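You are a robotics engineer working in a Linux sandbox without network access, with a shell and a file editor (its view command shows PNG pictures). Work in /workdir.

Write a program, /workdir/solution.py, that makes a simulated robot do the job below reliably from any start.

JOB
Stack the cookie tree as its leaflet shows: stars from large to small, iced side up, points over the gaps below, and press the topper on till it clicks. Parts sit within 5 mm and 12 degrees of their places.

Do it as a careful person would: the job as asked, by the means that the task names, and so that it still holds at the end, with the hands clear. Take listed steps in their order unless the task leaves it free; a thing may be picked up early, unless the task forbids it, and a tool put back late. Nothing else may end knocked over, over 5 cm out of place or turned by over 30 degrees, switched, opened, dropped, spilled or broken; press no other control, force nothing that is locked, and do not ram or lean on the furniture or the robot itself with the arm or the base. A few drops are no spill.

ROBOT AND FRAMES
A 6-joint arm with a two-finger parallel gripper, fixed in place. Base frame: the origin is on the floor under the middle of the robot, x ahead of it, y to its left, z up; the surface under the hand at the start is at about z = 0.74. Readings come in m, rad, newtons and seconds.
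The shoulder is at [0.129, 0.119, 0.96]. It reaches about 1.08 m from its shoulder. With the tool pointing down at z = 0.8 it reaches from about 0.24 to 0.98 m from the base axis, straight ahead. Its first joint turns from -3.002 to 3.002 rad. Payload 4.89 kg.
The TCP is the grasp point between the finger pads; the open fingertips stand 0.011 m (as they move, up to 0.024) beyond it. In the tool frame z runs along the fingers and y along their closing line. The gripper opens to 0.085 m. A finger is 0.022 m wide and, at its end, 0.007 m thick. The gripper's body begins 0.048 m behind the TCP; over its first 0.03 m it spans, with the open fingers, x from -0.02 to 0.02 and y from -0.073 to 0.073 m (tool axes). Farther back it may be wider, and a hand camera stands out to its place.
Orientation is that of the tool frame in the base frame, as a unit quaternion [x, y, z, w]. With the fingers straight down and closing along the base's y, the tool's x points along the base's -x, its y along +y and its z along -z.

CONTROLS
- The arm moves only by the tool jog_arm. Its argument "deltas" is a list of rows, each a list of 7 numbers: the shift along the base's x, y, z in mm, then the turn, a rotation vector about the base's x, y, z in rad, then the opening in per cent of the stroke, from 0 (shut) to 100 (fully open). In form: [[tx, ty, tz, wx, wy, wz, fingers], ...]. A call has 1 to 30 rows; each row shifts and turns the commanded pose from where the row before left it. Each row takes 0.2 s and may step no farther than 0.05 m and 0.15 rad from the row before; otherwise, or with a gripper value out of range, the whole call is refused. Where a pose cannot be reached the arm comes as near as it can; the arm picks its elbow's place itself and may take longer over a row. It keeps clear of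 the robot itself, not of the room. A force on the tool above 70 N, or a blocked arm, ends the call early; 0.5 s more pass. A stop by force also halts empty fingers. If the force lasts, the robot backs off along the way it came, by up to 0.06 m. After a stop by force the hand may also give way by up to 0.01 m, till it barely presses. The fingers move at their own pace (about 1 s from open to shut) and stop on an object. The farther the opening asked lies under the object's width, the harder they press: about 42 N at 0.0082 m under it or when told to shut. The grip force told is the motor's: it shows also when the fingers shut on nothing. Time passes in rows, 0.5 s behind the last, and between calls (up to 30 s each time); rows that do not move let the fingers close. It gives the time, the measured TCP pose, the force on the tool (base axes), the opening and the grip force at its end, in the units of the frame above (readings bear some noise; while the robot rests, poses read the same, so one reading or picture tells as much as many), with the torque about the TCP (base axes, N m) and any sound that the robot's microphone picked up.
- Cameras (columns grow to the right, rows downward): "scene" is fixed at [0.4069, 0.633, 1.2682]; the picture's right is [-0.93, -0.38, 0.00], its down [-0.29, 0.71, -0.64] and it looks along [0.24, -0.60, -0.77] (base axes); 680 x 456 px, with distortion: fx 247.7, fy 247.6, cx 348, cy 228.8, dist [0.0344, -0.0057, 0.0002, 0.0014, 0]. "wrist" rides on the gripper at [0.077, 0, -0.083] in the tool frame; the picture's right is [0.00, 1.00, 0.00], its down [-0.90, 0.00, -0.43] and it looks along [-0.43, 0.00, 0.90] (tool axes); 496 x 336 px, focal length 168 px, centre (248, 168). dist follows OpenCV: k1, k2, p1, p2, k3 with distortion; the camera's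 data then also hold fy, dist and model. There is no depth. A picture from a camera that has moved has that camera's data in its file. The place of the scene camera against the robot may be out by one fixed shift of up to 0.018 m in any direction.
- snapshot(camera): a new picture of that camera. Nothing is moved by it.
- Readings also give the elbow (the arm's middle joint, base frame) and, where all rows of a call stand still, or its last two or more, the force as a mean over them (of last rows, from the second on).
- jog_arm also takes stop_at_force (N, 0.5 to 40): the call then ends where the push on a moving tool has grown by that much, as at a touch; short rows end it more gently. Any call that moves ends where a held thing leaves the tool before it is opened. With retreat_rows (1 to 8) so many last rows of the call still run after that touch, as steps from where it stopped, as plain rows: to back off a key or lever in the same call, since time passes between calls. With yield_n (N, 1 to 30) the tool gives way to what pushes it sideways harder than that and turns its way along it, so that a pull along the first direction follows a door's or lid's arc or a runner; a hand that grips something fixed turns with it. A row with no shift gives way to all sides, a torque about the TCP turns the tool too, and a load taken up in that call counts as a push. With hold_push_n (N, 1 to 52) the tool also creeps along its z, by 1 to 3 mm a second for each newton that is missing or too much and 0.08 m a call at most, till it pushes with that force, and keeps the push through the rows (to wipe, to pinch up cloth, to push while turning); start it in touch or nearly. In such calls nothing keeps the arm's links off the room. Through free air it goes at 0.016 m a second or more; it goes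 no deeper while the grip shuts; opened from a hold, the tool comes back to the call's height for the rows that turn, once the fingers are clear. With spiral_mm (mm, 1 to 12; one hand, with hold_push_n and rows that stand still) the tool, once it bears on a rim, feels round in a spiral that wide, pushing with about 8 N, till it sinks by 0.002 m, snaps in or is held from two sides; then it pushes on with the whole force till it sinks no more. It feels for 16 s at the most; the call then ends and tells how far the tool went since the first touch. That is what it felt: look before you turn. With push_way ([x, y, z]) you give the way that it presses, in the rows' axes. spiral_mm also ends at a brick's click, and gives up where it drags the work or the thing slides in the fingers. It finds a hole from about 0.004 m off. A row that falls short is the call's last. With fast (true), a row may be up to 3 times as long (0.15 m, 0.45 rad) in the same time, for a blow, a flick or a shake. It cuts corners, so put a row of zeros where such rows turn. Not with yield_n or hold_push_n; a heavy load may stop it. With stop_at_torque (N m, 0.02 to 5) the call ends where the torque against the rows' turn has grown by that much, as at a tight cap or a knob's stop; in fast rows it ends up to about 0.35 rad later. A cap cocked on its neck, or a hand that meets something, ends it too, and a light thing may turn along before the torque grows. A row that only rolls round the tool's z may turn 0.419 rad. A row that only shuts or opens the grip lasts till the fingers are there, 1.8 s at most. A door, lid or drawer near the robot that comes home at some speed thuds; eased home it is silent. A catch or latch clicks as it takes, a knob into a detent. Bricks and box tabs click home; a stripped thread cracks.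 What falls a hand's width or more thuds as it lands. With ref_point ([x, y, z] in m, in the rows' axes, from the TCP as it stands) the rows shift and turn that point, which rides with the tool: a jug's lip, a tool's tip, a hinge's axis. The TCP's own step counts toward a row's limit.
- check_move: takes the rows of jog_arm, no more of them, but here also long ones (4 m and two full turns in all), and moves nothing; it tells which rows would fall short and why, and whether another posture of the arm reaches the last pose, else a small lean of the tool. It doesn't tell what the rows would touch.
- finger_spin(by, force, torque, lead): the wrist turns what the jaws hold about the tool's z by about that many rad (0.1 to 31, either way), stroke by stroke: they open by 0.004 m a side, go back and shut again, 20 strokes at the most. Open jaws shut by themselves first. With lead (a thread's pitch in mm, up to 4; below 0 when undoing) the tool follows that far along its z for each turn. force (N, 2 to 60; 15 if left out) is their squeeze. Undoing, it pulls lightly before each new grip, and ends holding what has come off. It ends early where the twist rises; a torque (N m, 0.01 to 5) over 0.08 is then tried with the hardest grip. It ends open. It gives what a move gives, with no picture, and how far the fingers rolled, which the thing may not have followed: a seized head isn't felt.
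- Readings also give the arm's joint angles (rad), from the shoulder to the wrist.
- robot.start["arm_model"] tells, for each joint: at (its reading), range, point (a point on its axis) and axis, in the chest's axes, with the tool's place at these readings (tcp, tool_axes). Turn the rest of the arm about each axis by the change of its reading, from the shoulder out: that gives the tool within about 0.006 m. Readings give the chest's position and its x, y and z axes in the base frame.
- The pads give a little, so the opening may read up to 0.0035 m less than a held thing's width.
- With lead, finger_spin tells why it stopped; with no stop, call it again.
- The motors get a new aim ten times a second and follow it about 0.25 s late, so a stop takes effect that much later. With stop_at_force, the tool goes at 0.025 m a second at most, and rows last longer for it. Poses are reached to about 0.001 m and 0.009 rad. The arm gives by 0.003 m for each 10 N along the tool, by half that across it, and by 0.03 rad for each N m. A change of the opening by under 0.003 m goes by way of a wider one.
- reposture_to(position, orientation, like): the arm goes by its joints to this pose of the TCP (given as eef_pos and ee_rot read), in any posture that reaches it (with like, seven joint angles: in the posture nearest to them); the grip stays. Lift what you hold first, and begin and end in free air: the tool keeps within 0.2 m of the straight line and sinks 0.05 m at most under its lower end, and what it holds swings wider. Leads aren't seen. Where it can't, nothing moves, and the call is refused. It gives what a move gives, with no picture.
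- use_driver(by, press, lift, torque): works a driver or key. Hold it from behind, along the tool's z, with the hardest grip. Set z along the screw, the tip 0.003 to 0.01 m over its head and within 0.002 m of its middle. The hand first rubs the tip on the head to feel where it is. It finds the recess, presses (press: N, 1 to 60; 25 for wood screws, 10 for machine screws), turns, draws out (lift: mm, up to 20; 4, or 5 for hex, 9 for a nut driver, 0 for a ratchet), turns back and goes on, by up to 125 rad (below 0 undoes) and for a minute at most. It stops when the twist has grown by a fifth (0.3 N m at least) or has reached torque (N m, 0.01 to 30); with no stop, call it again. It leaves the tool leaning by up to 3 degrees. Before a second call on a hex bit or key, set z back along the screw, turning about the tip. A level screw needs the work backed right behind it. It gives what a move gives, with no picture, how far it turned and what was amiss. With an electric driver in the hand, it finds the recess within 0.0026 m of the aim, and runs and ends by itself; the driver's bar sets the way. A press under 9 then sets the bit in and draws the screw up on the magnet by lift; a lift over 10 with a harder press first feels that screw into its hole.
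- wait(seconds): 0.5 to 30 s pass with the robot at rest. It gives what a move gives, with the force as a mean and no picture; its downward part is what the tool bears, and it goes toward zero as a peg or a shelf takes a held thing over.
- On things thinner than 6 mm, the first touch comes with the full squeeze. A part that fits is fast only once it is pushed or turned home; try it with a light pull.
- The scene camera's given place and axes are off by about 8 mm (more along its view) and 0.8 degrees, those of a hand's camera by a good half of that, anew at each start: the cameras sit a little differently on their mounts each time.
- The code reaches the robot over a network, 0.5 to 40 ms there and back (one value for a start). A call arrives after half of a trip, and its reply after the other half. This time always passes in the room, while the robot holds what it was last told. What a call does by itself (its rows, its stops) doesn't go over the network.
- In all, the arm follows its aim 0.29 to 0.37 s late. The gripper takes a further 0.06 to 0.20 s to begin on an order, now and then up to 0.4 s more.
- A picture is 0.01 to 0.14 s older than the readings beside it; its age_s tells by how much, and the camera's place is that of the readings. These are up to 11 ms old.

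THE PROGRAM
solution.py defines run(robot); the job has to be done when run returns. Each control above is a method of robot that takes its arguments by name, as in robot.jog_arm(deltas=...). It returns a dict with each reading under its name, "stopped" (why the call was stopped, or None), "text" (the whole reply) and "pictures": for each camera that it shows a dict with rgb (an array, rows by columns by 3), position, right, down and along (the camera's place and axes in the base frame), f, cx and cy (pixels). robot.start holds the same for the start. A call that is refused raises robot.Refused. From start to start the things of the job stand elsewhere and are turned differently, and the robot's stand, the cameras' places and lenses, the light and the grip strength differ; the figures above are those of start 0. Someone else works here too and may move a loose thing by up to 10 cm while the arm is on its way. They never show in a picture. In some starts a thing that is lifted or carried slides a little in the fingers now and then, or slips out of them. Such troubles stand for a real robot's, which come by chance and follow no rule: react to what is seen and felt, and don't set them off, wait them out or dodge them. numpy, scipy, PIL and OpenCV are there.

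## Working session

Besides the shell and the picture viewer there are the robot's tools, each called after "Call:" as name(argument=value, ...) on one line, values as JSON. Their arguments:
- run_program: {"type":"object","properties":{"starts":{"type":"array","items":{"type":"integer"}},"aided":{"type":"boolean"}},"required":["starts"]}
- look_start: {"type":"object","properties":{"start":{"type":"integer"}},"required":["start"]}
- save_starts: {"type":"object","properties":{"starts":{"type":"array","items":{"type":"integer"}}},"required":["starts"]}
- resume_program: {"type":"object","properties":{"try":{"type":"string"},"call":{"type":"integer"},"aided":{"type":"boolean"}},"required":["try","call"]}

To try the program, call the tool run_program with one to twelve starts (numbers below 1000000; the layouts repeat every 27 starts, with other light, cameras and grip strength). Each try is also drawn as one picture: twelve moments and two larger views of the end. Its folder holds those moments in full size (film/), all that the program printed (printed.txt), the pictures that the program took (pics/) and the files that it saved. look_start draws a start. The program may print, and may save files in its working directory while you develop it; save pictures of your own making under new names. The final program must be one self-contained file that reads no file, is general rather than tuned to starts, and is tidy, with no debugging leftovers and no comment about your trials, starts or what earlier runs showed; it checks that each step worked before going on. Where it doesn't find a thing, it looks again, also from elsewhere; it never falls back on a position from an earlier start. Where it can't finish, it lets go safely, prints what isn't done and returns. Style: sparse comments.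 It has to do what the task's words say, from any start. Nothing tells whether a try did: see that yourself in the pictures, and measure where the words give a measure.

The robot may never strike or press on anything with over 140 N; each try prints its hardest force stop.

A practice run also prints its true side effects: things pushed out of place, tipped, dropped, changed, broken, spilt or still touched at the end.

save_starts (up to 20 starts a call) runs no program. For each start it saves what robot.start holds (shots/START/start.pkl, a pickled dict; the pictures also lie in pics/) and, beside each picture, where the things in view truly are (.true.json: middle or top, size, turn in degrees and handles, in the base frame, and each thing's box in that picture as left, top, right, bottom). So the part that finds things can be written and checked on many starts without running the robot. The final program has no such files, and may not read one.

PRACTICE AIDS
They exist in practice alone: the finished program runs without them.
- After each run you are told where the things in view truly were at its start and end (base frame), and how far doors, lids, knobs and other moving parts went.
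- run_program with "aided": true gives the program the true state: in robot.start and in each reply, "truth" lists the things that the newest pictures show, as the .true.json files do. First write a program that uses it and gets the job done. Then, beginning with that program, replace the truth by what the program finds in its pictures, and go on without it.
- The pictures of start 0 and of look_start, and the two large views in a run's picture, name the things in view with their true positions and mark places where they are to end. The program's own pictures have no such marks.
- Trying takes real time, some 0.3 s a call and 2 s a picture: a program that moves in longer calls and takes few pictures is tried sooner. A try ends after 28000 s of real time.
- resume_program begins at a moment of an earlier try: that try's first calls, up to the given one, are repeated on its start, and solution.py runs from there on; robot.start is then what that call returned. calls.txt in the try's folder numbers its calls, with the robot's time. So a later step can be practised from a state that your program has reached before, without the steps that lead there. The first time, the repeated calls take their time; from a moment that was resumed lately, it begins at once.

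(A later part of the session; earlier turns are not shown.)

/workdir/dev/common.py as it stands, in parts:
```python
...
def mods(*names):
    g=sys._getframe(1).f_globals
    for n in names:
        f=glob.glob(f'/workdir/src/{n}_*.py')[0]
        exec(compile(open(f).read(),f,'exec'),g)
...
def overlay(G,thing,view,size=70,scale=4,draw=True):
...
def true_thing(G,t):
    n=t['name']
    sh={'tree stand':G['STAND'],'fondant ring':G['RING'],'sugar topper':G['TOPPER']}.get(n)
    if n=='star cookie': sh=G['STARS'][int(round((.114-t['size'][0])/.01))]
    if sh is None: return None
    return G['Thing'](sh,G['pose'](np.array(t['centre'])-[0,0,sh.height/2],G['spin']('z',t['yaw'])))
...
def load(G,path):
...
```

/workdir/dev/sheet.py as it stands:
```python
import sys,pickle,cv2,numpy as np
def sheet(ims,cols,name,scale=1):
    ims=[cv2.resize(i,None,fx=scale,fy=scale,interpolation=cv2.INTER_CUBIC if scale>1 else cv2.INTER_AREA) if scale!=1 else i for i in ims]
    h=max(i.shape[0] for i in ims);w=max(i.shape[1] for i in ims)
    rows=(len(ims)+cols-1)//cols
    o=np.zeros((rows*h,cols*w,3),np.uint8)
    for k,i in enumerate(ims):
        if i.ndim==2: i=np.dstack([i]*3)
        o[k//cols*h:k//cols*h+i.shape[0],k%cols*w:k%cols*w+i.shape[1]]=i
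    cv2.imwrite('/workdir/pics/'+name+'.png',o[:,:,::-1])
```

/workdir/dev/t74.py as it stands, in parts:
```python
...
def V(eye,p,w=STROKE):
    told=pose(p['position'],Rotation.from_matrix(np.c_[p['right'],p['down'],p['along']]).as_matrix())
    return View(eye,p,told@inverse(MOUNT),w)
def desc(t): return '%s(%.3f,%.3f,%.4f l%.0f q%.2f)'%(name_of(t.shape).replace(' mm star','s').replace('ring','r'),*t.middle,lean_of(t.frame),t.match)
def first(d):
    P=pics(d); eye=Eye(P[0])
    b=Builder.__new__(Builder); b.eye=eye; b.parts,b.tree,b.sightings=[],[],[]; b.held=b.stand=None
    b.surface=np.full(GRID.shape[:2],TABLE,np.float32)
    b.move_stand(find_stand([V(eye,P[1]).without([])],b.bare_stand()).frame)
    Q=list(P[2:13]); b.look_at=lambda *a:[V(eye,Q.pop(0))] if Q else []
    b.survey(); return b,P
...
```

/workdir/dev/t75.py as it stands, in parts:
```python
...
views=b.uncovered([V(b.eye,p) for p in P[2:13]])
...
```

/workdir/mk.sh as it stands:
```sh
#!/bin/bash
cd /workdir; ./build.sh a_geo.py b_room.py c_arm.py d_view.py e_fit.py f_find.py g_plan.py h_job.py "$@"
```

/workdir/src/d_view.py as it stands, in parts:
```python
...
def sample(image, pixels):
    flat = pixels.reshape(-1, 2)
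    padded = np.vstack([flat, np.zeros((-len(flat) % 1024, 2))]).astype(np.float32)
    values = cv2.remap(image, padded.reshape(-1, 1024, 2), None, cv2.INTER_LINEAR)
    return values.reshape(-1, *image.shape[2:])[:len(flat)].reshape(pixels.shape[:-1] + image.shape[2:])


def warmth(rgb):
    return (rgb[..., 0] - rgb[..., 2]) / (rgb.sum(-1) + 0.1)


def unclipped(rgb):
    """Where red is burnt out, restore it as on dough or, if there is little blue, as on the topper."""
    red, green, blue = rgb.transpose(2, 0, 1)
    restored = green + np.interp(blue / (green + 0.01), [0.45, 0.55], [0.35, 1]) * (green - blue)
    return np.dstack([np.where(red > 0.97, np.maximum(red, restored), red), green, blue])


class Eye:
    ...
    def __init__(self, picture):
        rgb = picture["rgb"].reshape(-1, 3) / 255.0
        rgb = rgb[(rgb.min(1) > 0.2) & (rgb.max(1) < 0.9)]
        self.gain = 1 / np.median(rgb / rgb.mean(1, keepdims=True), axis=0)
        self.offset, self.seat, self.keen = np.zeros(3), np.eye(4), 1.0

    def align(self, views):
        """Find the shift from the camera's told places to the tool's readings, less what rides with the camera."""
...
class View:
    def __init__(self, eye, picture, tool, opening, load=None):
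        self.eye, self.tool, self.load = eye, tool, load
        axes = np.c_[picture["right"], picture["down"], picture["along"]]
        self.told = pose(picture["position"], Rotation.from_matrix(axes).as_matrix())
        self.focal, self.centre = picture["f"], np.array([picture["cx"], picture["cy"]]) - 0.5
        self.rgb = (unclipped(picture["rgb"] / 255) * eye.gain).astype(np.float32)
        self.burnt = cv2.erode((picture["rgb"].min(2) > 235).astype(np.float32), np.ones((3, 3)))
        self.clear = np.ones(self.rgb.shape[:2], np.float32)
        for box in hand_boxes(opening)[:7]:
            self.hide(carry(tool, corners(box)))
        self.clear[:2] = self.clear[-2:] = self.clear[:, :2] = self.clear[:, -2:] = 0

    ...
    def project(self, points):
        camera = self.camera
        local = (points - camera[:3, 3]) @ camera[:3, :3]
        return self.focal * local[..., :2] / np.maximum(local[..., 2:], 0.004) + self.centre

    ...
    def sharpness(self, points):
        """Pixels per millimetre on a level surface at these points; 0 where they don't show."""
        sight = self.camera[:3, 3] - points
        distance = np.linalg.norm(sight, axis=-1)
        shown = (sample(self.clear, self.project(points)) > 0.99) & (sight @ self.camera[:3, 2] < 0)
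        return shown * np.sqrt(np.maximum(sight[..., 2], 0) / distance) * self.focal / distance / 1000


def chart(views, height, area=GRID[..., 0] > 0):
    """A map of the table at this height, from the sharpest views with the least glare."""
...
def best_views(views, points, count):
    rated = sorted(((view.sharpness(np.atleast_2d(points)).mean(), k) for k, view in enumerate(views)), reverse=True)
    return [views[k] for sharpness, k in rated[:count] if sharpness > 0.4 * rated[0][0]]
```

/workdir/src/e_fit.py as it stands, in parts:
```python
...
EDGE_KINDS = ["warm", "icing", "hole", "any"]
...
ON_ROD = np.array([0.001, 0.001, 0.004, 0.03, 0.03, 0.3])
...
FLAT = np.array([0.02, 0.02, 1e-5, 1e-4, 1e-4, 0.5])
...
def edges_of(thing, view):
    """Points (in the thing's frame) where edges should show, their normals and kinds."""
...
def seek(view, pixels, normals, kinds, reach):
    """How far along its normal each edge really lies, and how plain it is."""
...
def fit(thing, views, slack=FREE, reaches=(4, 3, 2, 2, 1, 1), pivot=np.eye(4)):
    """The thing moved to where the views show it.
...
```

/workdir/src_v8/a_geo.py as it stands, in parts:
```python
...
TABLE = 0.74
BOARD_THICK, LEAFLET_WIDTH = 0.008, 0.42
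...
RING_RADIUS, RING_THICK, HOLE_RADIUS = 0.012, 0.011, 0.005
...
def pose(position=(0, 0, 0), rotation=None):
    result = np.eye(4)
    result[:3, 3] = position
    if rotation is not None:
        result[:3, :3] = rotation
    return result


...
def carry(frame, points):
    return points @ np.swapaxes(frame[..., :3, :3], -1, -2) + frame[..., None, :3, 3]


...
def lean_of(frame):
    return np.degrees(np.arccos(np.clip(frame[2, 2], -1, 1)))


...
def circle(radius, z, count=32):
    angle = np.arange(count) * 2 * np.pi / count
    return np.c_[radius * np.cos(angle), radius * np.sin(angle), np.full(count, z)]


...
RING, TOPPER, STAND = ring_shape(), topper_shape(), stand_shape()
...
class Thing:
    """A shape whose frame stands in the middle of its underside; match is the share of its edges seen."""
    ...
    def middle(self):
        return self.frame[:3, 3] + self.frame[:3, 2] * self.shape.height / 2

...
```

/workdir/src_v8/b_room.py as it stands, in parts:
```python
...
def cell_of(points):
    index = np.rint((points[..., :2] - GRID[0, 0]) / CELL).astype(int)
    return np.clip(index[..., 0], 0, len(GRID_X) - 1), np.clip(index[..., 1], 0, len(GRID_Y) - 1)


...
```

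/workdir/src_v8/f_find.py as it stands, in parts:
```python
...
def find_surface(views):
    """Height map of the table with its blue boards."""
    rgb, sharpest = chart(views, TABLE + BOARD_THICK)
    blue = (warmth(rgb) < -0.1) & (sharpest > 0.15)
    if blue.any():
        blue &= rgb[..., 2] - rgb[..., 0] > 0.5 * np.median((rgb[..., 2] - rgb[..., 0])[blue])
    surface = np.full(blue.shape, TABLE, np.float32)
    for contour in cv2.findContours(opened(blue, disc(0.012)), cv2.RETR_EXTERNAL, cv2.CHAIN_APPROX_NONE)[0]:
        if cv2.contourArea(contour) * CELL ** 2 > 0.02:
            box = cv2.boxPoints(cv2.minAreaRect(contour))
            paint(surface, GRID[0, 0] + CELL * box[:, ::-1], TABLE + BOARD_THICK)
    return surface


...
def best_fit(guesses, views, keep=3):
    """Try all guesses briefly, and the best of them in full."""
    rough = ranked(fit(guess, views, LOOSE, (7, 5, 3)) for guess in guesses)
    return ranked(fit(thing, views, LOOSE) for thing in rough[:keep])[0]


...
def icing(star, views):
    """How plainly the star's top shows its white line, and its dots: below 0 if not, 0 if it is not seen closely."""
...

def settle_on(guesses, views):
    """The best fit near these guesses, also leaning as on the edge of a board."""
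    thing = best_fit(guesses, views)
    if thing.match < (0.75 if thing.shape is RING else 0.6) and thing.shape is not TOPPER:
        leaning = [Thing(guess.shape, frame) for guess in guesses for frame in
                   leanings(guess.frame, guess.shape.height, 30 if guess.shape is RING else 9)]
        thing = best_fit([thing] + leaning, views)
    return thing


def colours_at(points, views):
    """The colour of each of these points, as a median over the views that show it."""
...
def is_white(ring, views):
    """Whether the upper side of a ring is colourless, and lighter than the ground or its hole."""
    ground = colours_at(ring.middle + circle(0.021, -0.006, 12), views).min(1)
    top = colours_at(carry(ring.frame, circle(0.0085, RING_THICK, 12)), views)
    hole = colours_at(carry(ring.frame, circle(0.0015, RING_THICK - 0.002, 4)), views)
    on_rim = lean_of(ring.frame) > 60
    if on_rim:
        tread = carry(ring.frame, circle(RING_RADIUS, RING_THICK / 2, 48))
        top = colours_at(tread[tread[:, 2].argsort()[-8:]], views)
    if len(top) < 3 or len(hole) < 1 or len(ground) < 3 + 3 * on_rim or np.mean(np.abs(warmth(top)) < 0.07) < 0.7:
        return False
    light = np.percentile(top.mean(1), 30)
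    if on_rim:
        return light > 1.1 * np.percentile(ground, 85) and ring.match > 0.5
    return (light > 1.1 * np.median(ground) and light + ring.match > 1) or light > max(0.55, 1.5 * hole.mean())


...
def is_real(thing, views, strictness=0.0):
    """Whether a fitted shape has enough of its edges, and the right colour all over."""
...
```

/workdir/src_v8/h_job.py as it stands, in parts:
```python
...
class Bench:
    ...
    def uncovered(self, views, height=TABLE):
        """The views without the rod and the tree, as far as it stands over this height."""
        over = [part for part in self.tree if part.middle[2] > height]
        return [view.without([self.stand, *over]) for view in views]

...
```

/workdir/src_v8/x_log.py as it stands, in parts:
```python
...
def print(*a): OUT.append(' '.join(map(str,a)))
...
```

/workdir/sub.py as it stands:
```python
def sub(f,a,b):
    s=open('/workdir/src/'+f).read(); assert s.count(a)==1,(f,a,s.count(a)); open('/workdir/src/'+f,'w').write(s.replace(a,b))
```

View /workdir/pics/s6.png

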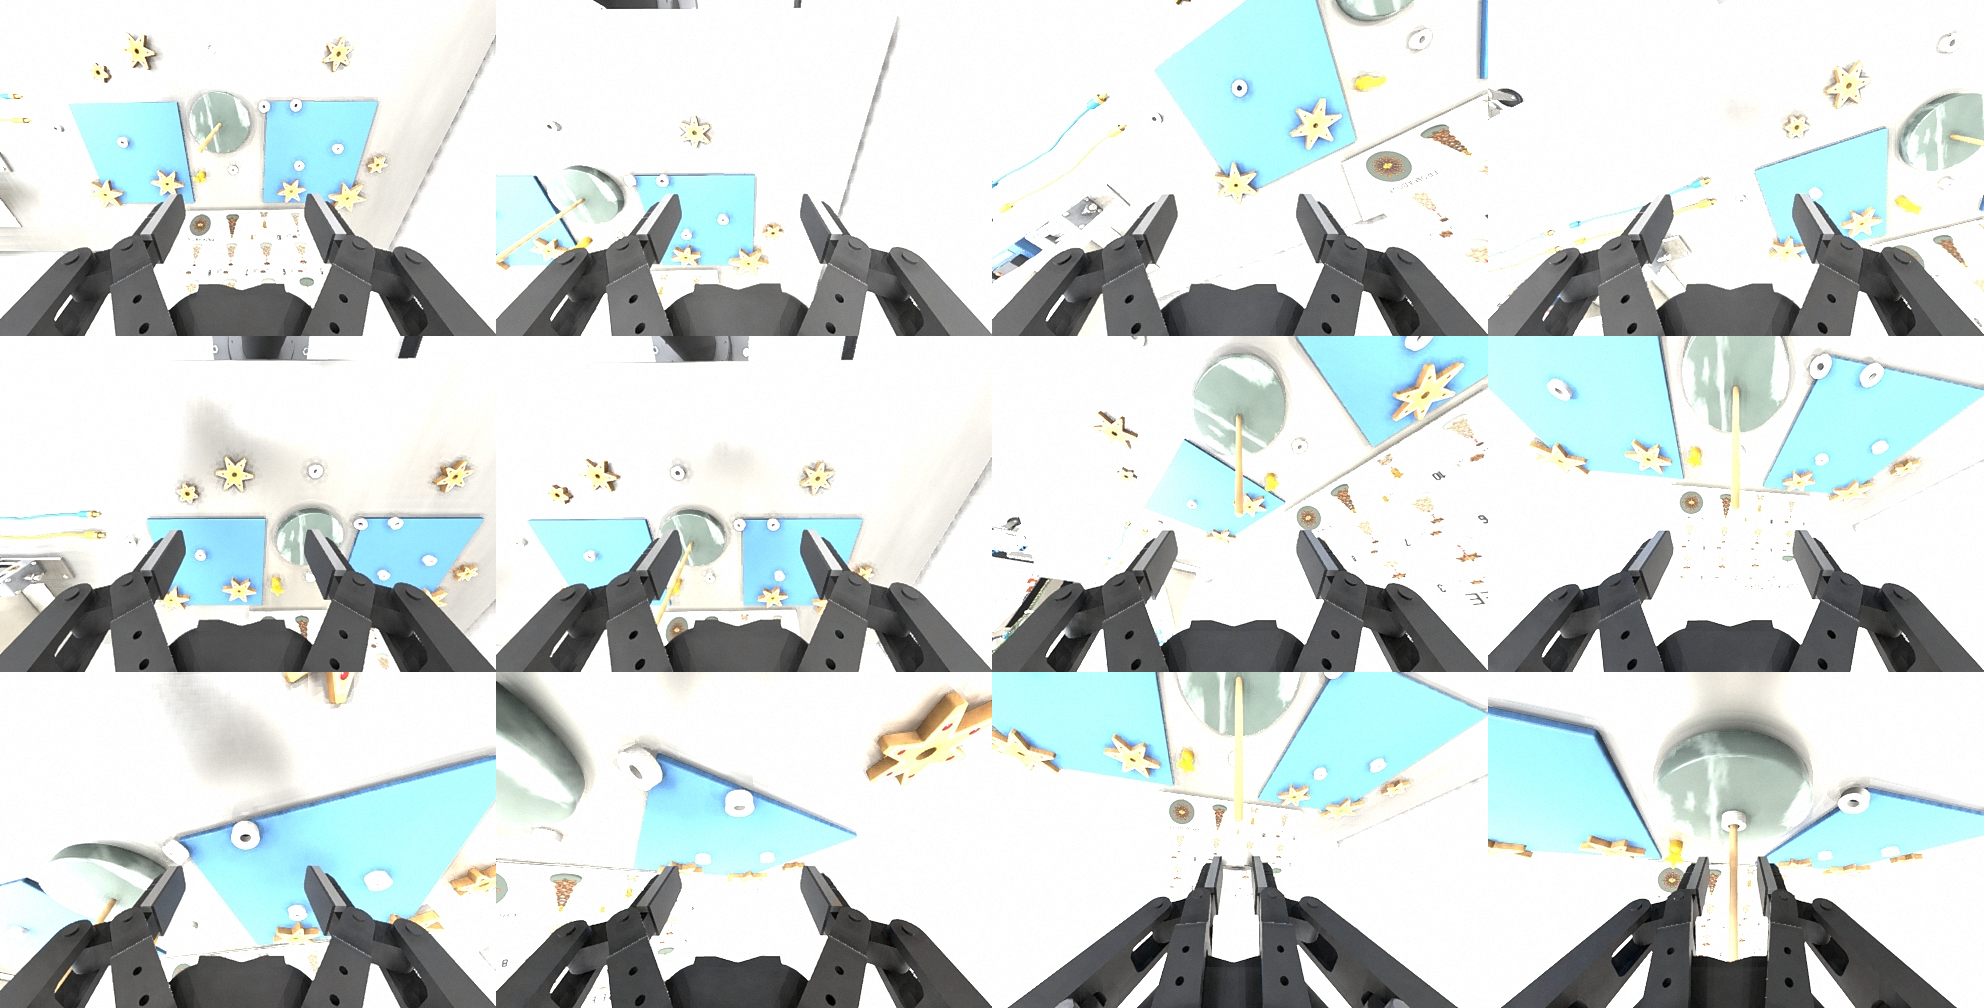

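```bash
cd /workdir; cat > dev/t78.py <<'E'
from t74 import *; import t74; globals().update({k:v for k,v in vars(t74).items() if k!='__name__'})
b,P=first('041_start97'); views=b.uncovered([V(b.eye,p) for p in P[2:13]])
print('keen',b.eye.keen)
for xy in ((.688,.109),(.568,-.343),(.397,.073)):
    g=Thing(RING,pose((*xy,TABLE))); n=best_views(views,g.middle,4); t=settle_on([g],n); f=fit(g,n,FLAT); l=best_fit([g],n)
    print(desc(t),'loose',desc(l),'flat',desc(f),is_white(f,n))
    for v in n:
        pts=f.middle+circle(0.021,-0.006,12)
        print('   burnt %.2f'%sample(v.burnt,v.project(pts)).mean(),'ground %.2f'%np.median(colours_at(pts,[v]).min(1)),'top',np.percentile(colours_at(carry(f.frame,circle(0.0085,RING_THICK,12)),[v]).mean(1),30).round(2),
          'hole',colours_at(carry(f.frame,circle(0.0015,RING_THICK-0.002,4)),[v]).mean().round(2),'match %.2f'%fit(f,[v],FLAT,(1,)).match,'sharp %.2f'%v.sharpness(f.middle[None])[0])
E
cd dev; OMP_NUM_THREADS=1 python3 t78.py
```

```text
keen 0.8530026374592666
r(0.688,0.109,0.7446 l7 q0.61) loose r(0.688,0.109,0.7446 l6 q0.61) flat r(0.688,0.110,0.7455 l0 q0.54) True
   burnt 0.62 ground 0.99 top 1.0 hole 0.62 match 0.62 sharp 0.47
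   burnt 0.76 ground 1.00 top 1.0 hole 0.65 match 0.60 sharp 0.41
   burnt 1.00 ground 1.00 top 1.0 hole 0.83 match 0.38 sharp 0.40
   burnt 1.00 ground 0.99 top 1.0 hole 0.45 match 0.59 sharp 0.35
r(0.566,-0.342,0.7443 l41 q0.58) loose r(0.567,-0.343,0.7458 l11 q0.51) flat r(0.567,-0.343,0.7455 l0 q0.46) False
   burnt 1.00 ground 1.00 top 1.0 hole 0.49 match 0.64 sharp 0.43
   burnt 1.00 ground 1.00 top 1.0 hole 0.82 match 0.43 sharp 0.37
   burnt 0.89 ground 1.00 top 1.0 hole 0.79 match 0.55 sharp 0.27
   burnt 1.00 ground 0.99 top 1.0 hole 0.61 match 0.32 sharp 0.25
r(0.396,0.073,0.7489 l29 q0.58) loose r(0.396,0.073,0.7467 l9 q0.58) flat r(0.397,0.073,0.7455 l0 q0.53) False
   burnt 1.00 ground 0.99 top 1.0 hole 1.0 match 0.05 sharp 0.48
   burnt 1.00 ground 1.00 top 0.99 hole 0.74 match 0.55 sharp 0.46
   burnt 0.05 ground 0.92 top 1.0 hole 0.44 match 0.63 sharp 0.44
   burnt 0.00 ground 0.87 top 1.0 hole 0.73 match 0.79 sharp 0.44
```

```bash
cd /workdir; cat > dev/t79.py <<'E'
import glob,cv2,numpy as np,re
R={}
for f in glob.glob('/workdir/shots/*/pics/000_wrist.png')+glob.glob('/workdir/runs/*/pics/000_wrist.png'):
    m=re.search(r'shots/(\d+)|_start(\d+)',f); s=int(m[1] or m[2]); im=cv2.imread(f)
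    R[s]=((im.min(2)>235).mean(), np.median(im[:190]), bool(m[2]) or R.get(s,(0,0,False))[2])
print(len(R))
for s,v in sorted(R.items(),key=lambda kv:-kv[1][0])[:16]: print(s,'%.2f %d'%v[:2],'run' if v[2] else '')
E
python3 dev/t79.py; ls shots/1000 shots/1000/pics
```

```text
214
97 0.65 255 run
1118 0.11 144 
13 0.11 161 
43 0.10 151 run
56 0.10 144 run
1088 0.10 131 
29 0.09 124 
99 0.09 115 run
1061 0.08 137 
1064 0.08 118 
1031 0.08 126 
101 0.08 138 run
1029 0.08 130 
65 0.08 143 run
1109 0.08 127 
1021 0.08 129 
shots/1000:
pics
start.pkl

shots/1000/pics:
000_scene.json
000_scene.png
000_scene.true.json
000_wrist.json
000_wrist.png
000_wrist.true.json
```

```bash
cd /workdir; python3 - <<'E'
from sub import sub
sub('d_view.py','''        self.offset, self.seat, self.keen = np.zeros(3), np.eye(4), 1.0
''','''        self.offset, self.seat, self.keen = np.zeros(3), np.eye(4), 1.0
        self.dazzled = burnt_out(picture).mean() > 0.25
''')
sub('d_view.py','''def unclipped(rgb):''','''def burnt_out(picture):
    return (picture["rgb"].min(2) > 235).astype(np.float32)


def unclipped(rgb):''')
sub('d_view.py','''        self.rgb = (unclipped(picture["rgb"] / 255) * eye.gain).astype(np.float32)
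        self.burnt = cv2.erode((picture["rgb"].min(2) > 235).astype(np.float32), np.ones((3, 3)))
''','''        rgb = picture["rgb"] / 255
        self.rgb = ((unclipped(rgb) if eye.dazzled else rgb) * eye.gain).astype(np.float32)
        self.burnt = cv2.erode(burnt_out(picture), np.ones((3, 3))) * eye.dazzled
''')
sub('f_find.py','''def settle_on(guesses, views):
    """The best fit near these guesses, also leaning as on the edge of a board."""
    thing = best_fit(guesses, views)
''','''def washed_out(thing, views):
    """Whether it is a ring that lies white on white, so that little but its hole shows."""
    ground = thing.middle + circle(0.021, -0.006, 12)
    return thing.shape is RING and np.mean([sample(view.burnt, view.project(ground)) for view in views]) > 0.4


def settle_on(guesses, views):
    """The best fit near these guesses, also leaning as on the edge of a board."""
    if washed_out(guesses[0], views) and lean_of(guesses[0].frame) < 3:
        flat = fit(guesses[0], views, FLAT, (7, 5, 3, 2, 1, 1))
        if flat.match > 0.42:
            return flat
    thing = best_fit(guesses, views)
''')
sub('f_find.py','''    return (light > 1.1 * np.median(ground) and light + ring.match > 1) or light > max(0.55, 1.5 * hole.mean())
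''','''    contrast = 1.2 if washed_out(ring, views) else 1.5
    return (light > 1.1 * np.median(ground) and light + ring.match > 1) or light > max(0.55, contrast * hole.mean())
''')
E
cd dev; OMP_NUM_THREADS=1 python3 t75.py
```

```text
keen 0.85 [ 1.9021  3.5399 -0.3186] [0.5558 0.0818]
16 topper(0.706,0.015,0.7647 l2 q0.84) r(0.513,0.267,0.7558 l7 q0.73) r(0.673,0.295,0.7563 l15 q0.67) 84s(0.756,0.282,0.7551 l1 q0.66) r(0.623,0.392,0.7569 l13 q0.65) 94s(0.729,-0.085,0.7559 l0 q0.62) r(0.602,-0.177,0.7553 l13 q0.57) r(0.688,0.109,0.7455 l0 q0.56) r(0.397,0.073,0.7455 l0 q0.51) r(0.566,-0.343,0.7455 l0 q0.50) 114s(0.782,0.457,0.7548 l2 q0.47) 54s(0.674,0.520,0.7455 l7 q0.38) 104s(0.766,-0.282,0.7524 l5 q0.36) 74s(0.401,-0.087,0.7477 l1 q0.35) 64s(0.409,0.349,0.7466 l4 q0.35) 44s(0.441,-0.184,0.7454 l17 q0.30)
```

View /workdir/pics/s6.png

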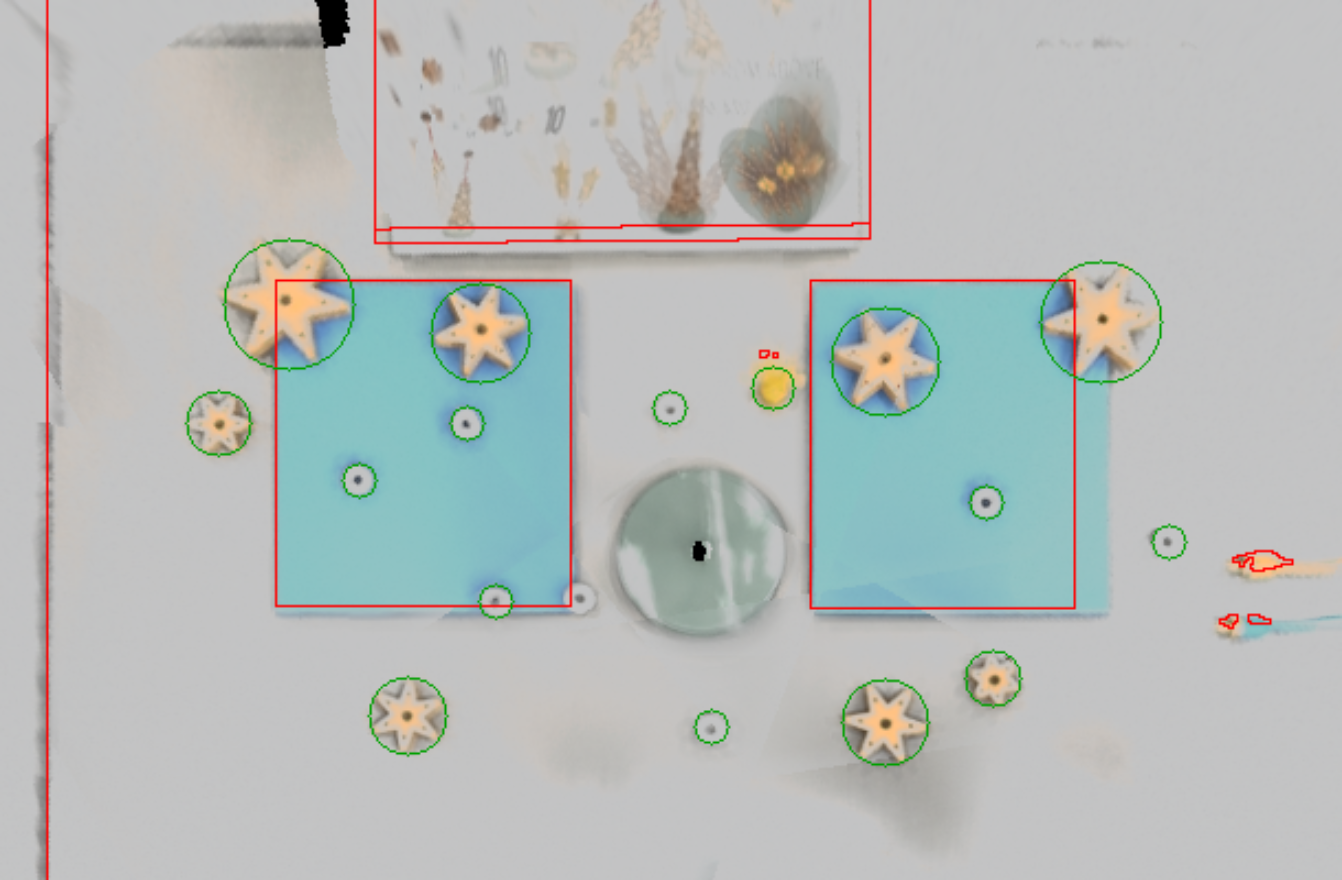

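```bash
cd /workdir; cat > dev/t80.py <<'E'
from t74 import *; import t74; globals().update({k:v for k,v in vars(t74).items() if k!='__name__'})
b,P=first('041_start97'); views=b.uncovered([V(b.eye,p) for p in P[2:13]])
rgb,_=chart(views,TABLE+BOARD_THICK)
for y in np.arange(-.31,-.1,.015): c=rgb[cell_of(np.array([.65,y]))]; print('%.3f'%y,c.round(2),'%.3f'%warmth(c))
sm=cv2.GaussianBlur(b.surface,(0,0),4)
xy=np.array([.515,.19]); g=Thing(RING,pose((*xy,sm[cell_of(xy)]))); n=best_views(views,g.middle,4)
f=fit(g,n,FLAT,(7,5,3,2,1,1)); print(desc(g),washed_out(g,n),desc(f),is_real(f,n))
t=best_fit([g],n); print(desc(t),is_real(t,n)); t=settle_on([g],n); print(desc(t),is_real(t,n))
E
cd dev; OMP_NUM_THREADS=1 python3 t80.py
```

```text
-0.310 [0.99 1.   1.  ] -0.002
-0.295 [0.99 0.99 1.  ] -0.003
-0.280 [0.76 1.   1.  ] -0.084
-0.265 [0.74 1.   1.  ] -0.091
-0.250 [0.75 1.   1.  ] -0.089
-0.235 [0.74 1.   1.  ] -0.094
-0.220 [0.72 1.   1.  ] -0.099
-0.205 [0.72 1.   1.  ] -0.100
-0.190 [0.72 1.   1.  ] -0.100
-0.175 [0.72 1.   1.  ] -0.100
-0.160 [0.71 0.99 1.  ] -0.104
-0.145 [0.71 0.99 1.  ] -0.105
-0.130 [0.7  0.99 1.  ] -0.108
-0.115 [0.69 0.99 1.  ] -0.109
r(0.515,0.190,0.7464 l0 q0.00) True r(0.515,0.190,0.7464 l0 q0.50) True
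r(0.516,0.192,0.7506 l27 q0.57) True
r(0.515,0.190,0.7464 l0 q0.50) True
```

```bash
cd /workdir; python3 - <<'E'
from sub import sub
sub('f_find.py','''    return thing.shape is RING and np.mean([sample(view.burnt, view.project(ground)) for view in views]) > 0.4
''','''    return (thing.shape is RING and np.mean([sample(view.burnt, view.project(ground)) for view in views]) > 0.4
            and (np.abs(warmth(colours_at(ground, views))) < 0.06).all())
''')
sub('f_find.py','''    blue = (warmth(rgb) < -0.1) & (sharpest > 0.15)
''','''    blue = (warmth(rgb) < (-0.05 if views[0].eye.dazzled else -0.1)) & (sharpest > 0.15)
''')
E
cd dev; OMP_NUM_THREADS=1 python3 t75.py; cd ..; ./mk.sh x_log.py
```

```text
keen 0.85 [ 1.9248  3.5359 -0.3073] [0.5558 0.0818]
17 topper(0.706,0.015,0.7647 l2 q0.84) r(0.515,0.193,0.7526 l29 q0.75) r(0.513,0.268,0.7556 l6 q0.74) r(0.673,0.295,0.7563 l15 q0.67) 84s(0.756,0.282,0.7551 l1 q0.66) r(0.623,0.392,0.7569 l13 q0.65) 94s(0.729,-0.085,0.7559 l0 q0.62) r(0.602,-0.177,0.7553 l13 q0.57) r(0.688,0.109,0.7455 l0 q0.56) r(0.397,0.073,0.7455 l0 q0.51) r(0.566,-0.343,0.7455 l0 q0.50) 114s(0.782,0.457,0.7549 l2 q0.46) 54s(0.674,0.520,0.7455 l7 q0.38) 104s(0.766,-0.282,0.7540 l3 q0.38) 74s(0.401,-0.087,0.7477 l1 q0.35) 64s(0.409,0.349,0.7466 l4 q0.35) 44s(0.441,-0.184,0.7454 l17 q0.30)
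```

Call:
run_program(starts=[97], aided=true)

```text
start 97: the program ran to its end; ended at 617 s after 289 calls; force stops 0; side effects: none; picture: runs/048_start97/film.png
truly, at the start (base frame, m): tree stand middle [0.557, 0.082, 0.849], turned -88.0 degrees; fondant ring middle [0.623, 0.394, 0.753], turned 95.0 degrees; star cookie middle [0.783, 0.458, 0.754], turned 85.0 degrees; fondant ring middle [0.673, 0.296, 0.753], turned 20.0 degrees; star cookie middle [0.767, -0.281, 0.754], turned 156.0 degrees; fondant ring middle [0.688, 0.109, 0.745], turned -91.0 degrees; star cookie middle [0.73, -0.085, 0.754], turned -37.0 degrees; fondant ring middle [0.513, 0.268, 0.753], turned -178.0 degrees; star cookie middle [0.757, 0.283, 0.754], turned -79.0 degrees; fondant ring middle [0.516, 0.193, 0.75], turned 160.0 degrees; star cookie middle [0.402, -0.086, 0.746], turned -156.0 degrees; fondant ring middle [0.603, -0.177, 0.753], turned 55.0 degrees; star cookie middle [0.409, 0.35, 0.746], turned -66.0 degrees; fondant ring middle [0.568, -0.343, 0.745], turned -164.0 degrees; star cookie middle [0.675, 0.521, 0.746], turned 92.0 degrees; fondant ring middle [0.397, 0.073, 0.745], turned 96.0 degrees
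truly, at the end (base frame, m): tree stand middle [0.557, 0.082, 0.849], turned -88.0 degrees; star cookie middle [0.558, 0.082, 0.779], turned 31.0 degrees; fondant ring middle [0.673, 0.296, 0.753], turned 20.0 degrees; star cookie middle [0.557, 0.083, 0.802], turned -180.0 degrees; fondant ring middle [0.688, 0.109, 0.745], turned -91.0 degrees; star cookie middle [0.558, 0.082, 0.825], turned -30.0 degrees; star cookie middle [0.757, 0.283, 0.754], turned -79.0 degrees; fondant ring middle [0.516, 0.193, 0.75], turned 160.0 degrees; star cookie middle [0.402, -0.086, 0.746], turned -156.0 degrees; fondant ring middle [0.603, -0.177, 0.753], turned 55.0 degrees; star cookie middle [0.409, 0.35, 0.746], turned -66.0 degrees; star cookie middle [0.675, 0.521, 0.746], turned 92.0 degrees; fondant ring middle [0.397, 0.073, 0.745], turned 96.0 degrees; star cookie middle [0.442, -0.185, 0.746], turned 11.0 degrees; sugar topper middle [0.706, 0.016, 0.763], turned 79.0 degrees
Trying again: the 94 mm star is not where it was.
Not done: no 94 mm star was found within reach. Not on the tree: 94 mm star, ring, 84 mm star, ring, 74 mm star, ring, 64 mm star, ring, 54 mm star, ring, 44 mm star, topper.
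[289 617s] END 5 cpu 134
```

```bash
cd /workdir; cut -c1-200 runs/048_start97/log.txt | grep -v touch | head -70
```

```text
[24 39s] keen 0.86
[24 39s] survey 17 r(0.514,0.268,0.7500 l6 q0.76) r(0.516,0.196,0.7479 l43 q0.69) r(0.677,0.296,0.7514 l38 q0.69) r(0.623,0.393,0.7513 l9 q0.68) r(0.602,-0.176,0.7482 l23 q0.61) r(0.689,0.109,0.7400 l
[24 39s] ADD 0 ring
[30 82s]   take r(0.567,-0.344,0.7400 l0 q0.51) TRUE d[-1. -1.  1.] tilt 0 size 24
[35 90s]   fetched True style 43 24 1 ang [-41. -43.   0.] w 0.0232 off [ 0.2  0.  -1.4]
[37 94s]   stand 1 q0.55 [-1.3  0.1]
[37 94s]   load q0.58 up -4.5 hinge 0.0 yaw 0.0
[46 113s]   let go at r(0.557,0.082,0.7605 l0 q0.00) F [0.8, -0.3, -0.6] ang [ 15. -43.  -0.]
[49 116s]   inspect True 1 r(0.557,0.081,0.7629 l0 q0.79) q0.79 dyaw 1.0 dz 1.9
[49 116s] ADD 1 114 mm star
[56 131s]   take 114s(0.783,0.457,0.7480 l0 q0.47) TRUE d[ 0. -1.  0.] tilt 0 size 114
[63 140s]   fetched True style 20 61 1 ang [ 55. -20.   0.] w 0.0610 off [0.9 0.  1.6]
[65 145s]   stand 1 q0.63 [ 0.5 -0. ]
[65 145s]   load q0.38 up 1.2 hinge -2.8 yaw 0.2
[72 155s]   load q0.35 up 0.2 hinge -0.4 yaw 0.3
[75 165s]   let go at 114s(0.557,0.082,0.7724 l0 q0.00) F [0.1, 0.1, 0.6] ang [ -0. -23.   0.]
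[78 167s]   inspect True 1 114s(0.557,0.082,0.7729 l0 q0.38) q0.38 dyaw 0.8 dz 0.9
[78 167s] ADD 2 ring
[85 184s]   take r(0.514,0.268,0.7480 l0 q0.81) TRUE d[ 1. -0.  1.] tilt 0 size 24
[90 192s]   fetched True style 43 24 1 ang [ 23. -43.   0.] w 0.0221 off [ 1.2  0.  -0.3]
[92 198s]   stand 1 q0.71 [-1.1 -0.4]
[92 198s]   load q0.46 up -4.1 hinge 0.0 yaw 0.0
[100 216s]   let go at r(0.557,0.082,0.7832 l0 q0.00) F [-0.1, -0.5, 0.5] ang [ 15. -43.  -0.]
[103 218s]   inspect True 1 r(0.557,0.081,0.7846 l0 q0.56) q0.56 dyaw -0.9 dz 0.6
[103 218s] ADD 3 104 mm star
[110 233s]   take 104s(0.767,-0.282,0.7480 l0 q0.55) TRUE d[-0. -1.  0.] tilt 0 size 104
[118 243s]   fetched True style 20 56 1 ang [  5. -20.   0.] w 0.0558 off [-0.1  0.  -0.5]
[120 248s]   stand 1 q0.50 [0.3 0.1]
[120 248s]   load q0.37 up 1.0 hinge -2.8 yaw 0.4
[124 255s]   load q0.35 up -0.0 hinge -0.5 yaw -0.1
[126 263s]   let go at 104s(0.557,0.082,0.7950 l0 q0.00) F [0.0, 0.1, 0.8] ang [ 30. -23.   0.]
[129 265s]   inspect False 1 104s(0.557,0.082,0.7961 l0 q0.31) q0.31 dyaw 0.3 dz 1.1
[136 277s]   stand 2 q0.56 [ 0.6 -0.7]
[136 277s]   inspect True 2 104s(0.557,0.083,0.7956 l0 q0.34) q0.34 dyaw 0.2 dz 0.6
[140 285s]   stand 2 q0.58 [-0.  -0.2]
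[140 285s]   tree surplus 0 turn 90 1(1) 0(0)
[140 285s] ADD 4 ring
[148 304s]   take r(0.623,0.393,0.7480 l0 q0.80) TRUE d[ 0. -1.  1.] tilt 0 size 24
[153 312s]   fetched True style 43 24 1 ang [ 34. -43.   0.] w 0.0226 off [-0.7  0.   0.6]
[155 316s]   stand 1 q0.54 [-2.  -0.3]
[157 321s]   stand 2 q0.56 [-2.6 -0. ]
[159 325s]   load q0.56 up -0.4 hinge -0.0 yaw 0.0
[163 339s]   let go at r(0.555,0.082,0.8074 l0 q0.00) F [0.2, -0.2, 0.3] ang [ 15. -43.   0.]
[166 341s]   inspect True 1 r(0.555,0.081,0.8084 l0 q0.46) q0.46 dyaw -0.1 dz 1.4
[166 341s] ADD 5 94 mm star
[173 357s]   take 94s(0.730,-0.085,0.7480 l0 q0.64) TRUE d[-0. -0. -0.] tilt 0 size 94
[178 365s]   fetched True style 20 51 1 ang [ -6. -20.  -0.] w 0.0508 off [0.5 0.  1.1]
[180 369s]   stand 1 q0.58 [ 2.3 -0. ]
[182 372s]   stand 2 q0.62 [2.1 0.1]
[184 375s]   load q0.40 up -0.1 hinge -3.0 yaw -1.0
[188 383s]   load q0.46 up 1.0 hinge -0.4 yaw -0.4
[190 390s]   let go at 94s(0.557,0.082,0.8179 l0 q0.00) F [0.6, 0.0, 1.2] ang [  1. -23.  -0.]
[193 392s]   inspect False 1 94s(0.557,0.082,0.8181 l1 q0.28) q0.28 dyaw 0.2 dz 0.1
[200 403s]   stand 2 q0.49 [ 0.8 -1. ]
[200 403s]   inspect False 2 94s(0.557,0.082,0.8181 l0 q0.25) q0.25 dyaw 0.4 dz 0.1
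[214 426s] survey 9 r(0.515,0.196,0.7470 l30 q0.70) r(0.673,0.296,0.7489 l9 q0.66) 84s(0.757,0.282,0.7488 l0 q0.64) r(0.688,0.110,0.7400 l0 q0.60) r(0.397,0.073,0.7400 l0 q0.55) topper(0.710,0.016,0.7
[214 426s] ADD 5 94 mm star
[228 461s] survey 8 topper(0.706,0.016,0.7400 l1 q0.86) r(0.672,0.297,0.7517 l15 q0.68) 84s(0.757,0.283,0.7493 l0 q0.65) r(0.689,0.110,0.7400 l0 q0.58) r(0.605,-0.177,0.7499 l26 q0.56) r(0.397,0.072,0
[242 491s] survey 12 94s(0.858,-0.014,0.7919 l43 q0.27) r(0.600,-0.176,0.7544 l19 q0.82) topper(0.705,0.016,0.7409 l2 q0.78) 84s(0.757,0.283,0.7488 l0 q0.73) r(0.672,0.294,0.7529 l23 q0.70) r(0.688,0.
Trying again: the 94 mm star is not where it was.
[246 516s] ADD 5 94 mm star
[260 540s] survey 9 topper(0.705,0.016,0.7404 l1 q0.81) r(0.672,0.296,0.7514 l11 q0.71) r(0.688,0.110,0.7400 l0 q0.68) 84s(0.757,0.282,0.7490 l0 q0.66) r(0.602,-0.175,0.7520 l24 q0.58) r(0.397,0.073,0
[274 572s] survey 8 r(0.603,-0.175,0.7535 l22 q0.83) topper(0.705,0.016,0.7407 l1 q0.81) r(0.672,0.295,0.7516 l14 q0.74) 84s(0.757,0.283,0.7489 l1 q0.71) r(0.516,0.196,0.7456 l30 q0.70) r(0.688,0.111,
[288 603s] survey 9 topper(0.706,0.015,0.7401 l1 q0.83) r(0.516,0.196,0.7469 l33 q0.75) r(0.672,0.295,0.7510 l14 q0.72) 84s(0.757,0.283,0.7483 l0 q0.64) r(0.688,0.110,0.7400 l0 q0.64) r(0.603,-0.175,0
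Not done: no 94 mm star was found within reach. Not on the tree: 94 mm star, ring, 84 mm star, ring, 74 mm star, ring, 64 mm star, ring, 54 mm star, ring, 44 mm star, topper.
[289 617s] END 5 cpu 134
```

```bash
cd /workdir; cat dev/common.py | head -60; sed -n 1,40p dev/t72.py
```

```text
import sys,pickle,time
sys.path.insert(0,'/workdir/dev'); sys.path.insert(0,'/workdir')
from sheet import *
import glob,os
def mods(*names):
    g=sys._getframe(1).f_globals
    for n in names:
        f=glob.glob(f'/workdir/src/{n}_*.py')[0]
        exec(compile(open(f).read(),f,'exec'),g)
np.set_printoptions(precision=4,suppress=True,linewidth=160)
def u8(a): return np.clip(np.nan_to_num(a)*255,0,255).astype(np.uint8)
def overlay(G,thing,view,size=70,scale=4,draw=True):
    u,v=view.project(thing.middle[None])[0]
    u0,v0=int(u)-size//2,int(v)-size//2
    im=cv2.copyMakeBorder(u8(view.rgb),300,300,300,300,cv2.BORDER_CONSTANT)
    u0=int(np.clip(u0,-300,496+300-size)); v0=int(np.clip(v0,-300,336+300-size))
    im=cv2.resize(im[v0+300:v0+300+size,u0+300:u0+300+size],None,fx=scale,fy=scale,interpolation=cv2.INTER_CUBIC)
    if draw:
        pts,n,k=G['edges_of'](thing,view)
        for p,kk in zip(view.project(G['carry'](thing.frame,pts)),k):
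            q=(p-[u0,v0]+.5)*scale-.5
            cv2.circle(im,(int(round(q[0])),int(round(q[1]))),1,[(0,255,0),(255,0,255),(0,255,255),(255,0,0)][kk],-1)
    return im
def true_thing(G,t):
    n=t['name']
    sh={'tree stand':G['STAND'],'fondant ring':G['RING'],'sugar topper':G['TOPPER']}.get(n)
    if n=='star cookie': sh=G['STARS'][int(round((.114-t['size'][0])/.01))]
    if sh is None: return None
    return G['Thing'](sh,G['pose'](np.array(t['centre'])-[0,0,sh.height/2],G['spin']('z',t['yaw'])))
def toolof(G,r): return G['pose'](r['eef_pos'],G['Rotation'].from_quat(r['ee_rot']).as_matrix())
def load(G,path):
    D=pickle.load(open(path,'rb'))
    for f in sorted(glob.glob(os.path.dirname(path)+'/P??.pkl')): D['pics']+=pickle.load(open(f,'rb'))
    eye=G['Eye'].__new__(G['Eye']); eye.gain,eye.offset,eye.seat=D['eye'][:3]; eye.keen=D['eye'][3] if len(D['eye'])>3 else 1.
    for p in D['pics']:
        pic=dict(p['pic']); pic['rgb']=cv2.imdecode(pic['rgb'],cv2.IMREAD_COLOR); p['pic']=pic
        p['view']=G['View'](eye,pic,toolof(G,p['reply']),p['reply']['width'])
    return D,eye
from common import *
mods('a','b','c','d','e','f','g','h'); G=globals()
for d in sys.argv[1:]:
    D=pickle.load(open('/workdir/runs/%s/D.pkl'%d,'rb')); P=pickle.load(open('/workdir/runs/%s/P00.pkl'%d,'rb'))
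    eye=Eye.__new__(Eye); eye.gain=D['eye'][0]; eye.offset,eye.seat,eye.keen=np.zeros(3),np.eye(4),1.
    def V(p):
        pic=dict(p['pic']); pic['rgb']=cv2.imdecode(pic['rgb'],cv2.IMREAD_COLOR)
        return View(eye,pic,toolof(G,p['reply']),p['reply']['width'])
    b=Builder.__new__(Builder); b.eye=eye; b.parts,b.tree,b.sightings=[],[],[]; b.held=b.stand=None
    b.surface=np.full(GRID.shape[:2],TABLE,np.float32)
    b.move_stand(find_stand([V(P[0]).without([])],b.bare_stand()).frame)
    n=max(k for k,p in enumerate(P[:14]) if 'survey' in p['stage']); Q=list(P[1:n+1])
    b.look_at=lambda *a:[V(Q.pop(0))] if Q else []
    try: b.survey()
    except Setback as e: print(d,e); continue
    T={}
    for p in P[:n+1]:
        for x in p['truth']: T[x['name'],tuple(np.round(x['centre'],2))]=x
    def errs(parts):
        E=[min((t.middle-x['centre'] for x in T.values() if t.shape.kind in x['name']),key=np.linalg.norm)*1e3 for t in parts if t.shape in STARS]
        return np.median(E,0).round(1)
    old=[Thing({name_of(q):q for q in ORDER}[nm],f) for nm,f in D['first']['parts']]
    st=[x['centre'] for x in T.values() if x['name']=='tree stand'][0]
    print(d,len(b.parts),len(old),'new',errs(b.parts),((b.stand.frame[:2,3]-st[:2])*1e3).round(1),'old',errs(old),((D['first']['stand'][:2,3]-st[:2])*1e3).round(1),'off',(eye.offset*1e3).round(1),'seat',(eye.seat[:3,3]*1e3).round(1),'keen %.2f'%eye.keen,flush=True)
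```

```bash
cd /workdir; sed -i "s/eye.keen=D\['eye'\]\[3\] if len(D\['eye'\])>3 else 1\./eye.keen=D['eye'][3] if len(D['eye'])>3 else 1.; eye.dazzled='start97' in path/" dev/common.py; sed -i "s/eye.offset,eye.seat,eye.keen=np.zeros(3),np.eye(4),1\./&; eye.dazzled='start97' in d/" dev/t72.py; cat > dev/t81.py <<'E'
from common import *
mods('a','b','c','d','e','f','g','h'); G=globals()
D,eye=load(G,'/workdir/runs/048_start97/D.pkl'); T=[]
for p in D['pics']:
    if p['n'] in (78,129,133,136,193,197,200,188,124):
        x=[x for x in p['truth'] if 'star' in x['name'] and x['centre'][2]>.77]; x=max(x,key=lambda x:x['centre'][2])
        v=p['view']; t=fit(true_thing(G,x),[v],ON_ROD); pts,n,k=edges_of(t,v); px=v.project(carry(t.frame,pts)); m,pl=seek(v,px,n,k,1.5)
        print(p['n'],'%.2f'%t.match,[(EDGE_KINDS[j],(k==j).sum(),'%.2f'%pl[k==j].mean()) for j in set(k)],icing(t,[v]))
        T.append(np.vstack([overlay(G,t,v,130,2,0),overlay(G,t,v,130,2,1)]))
cv2.imwrite('/workdir/pics/s6.png',np.hstack(T)[...,::-1])
E
cd dev; OMP_NUM_THREADS=1 python3 t81.py
```

```text
78 0.39 [('warm', np.int64(160), '0.63'), ('icing', np.int64(129), '0.35'), ('hole', np.int64(10), '0.56')] [0.0072 0.0038]
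124 0.38 [('warm', np.int64(91), '0.71'), ('icing', np.int64(117), '0.38'), ('hole', np.int64(13), '0.84')] [0.0062 0.0114]
129 0.33 [('warm', np.int64(145), '0.43'), ('icing', np.int64(120), '0.39'), ('hole', np.int64(11), '0.63')] [0.0084 0.005 ]
136 0.40 [('warm', np.int64(158), '0.53'), ('icing', np.int64(131), '0.45'), ('hole', np.int64(12), '0.74')] [0.0137 0.0117]
188 0.47 [('warm', np.int64(85), '0.80'), ('icing', np.int64(102), '0.44'), ('hole', np.int64(13), '0.90')] [0.0051 0.0077]
193 0.29 [('warm', np.int64(134), '0.42'), ('icing', np.int64(110), '0.32'), ('hole', np.int64(11), '0.58')] [0.0103 0.0074]
200 0.28 [('warm', np.int64(149), '0.42'), ('icing', np.int64(121), '0.28'), ('hole', np.int64(12), '0.59')] [0.0156 0.0139]
```

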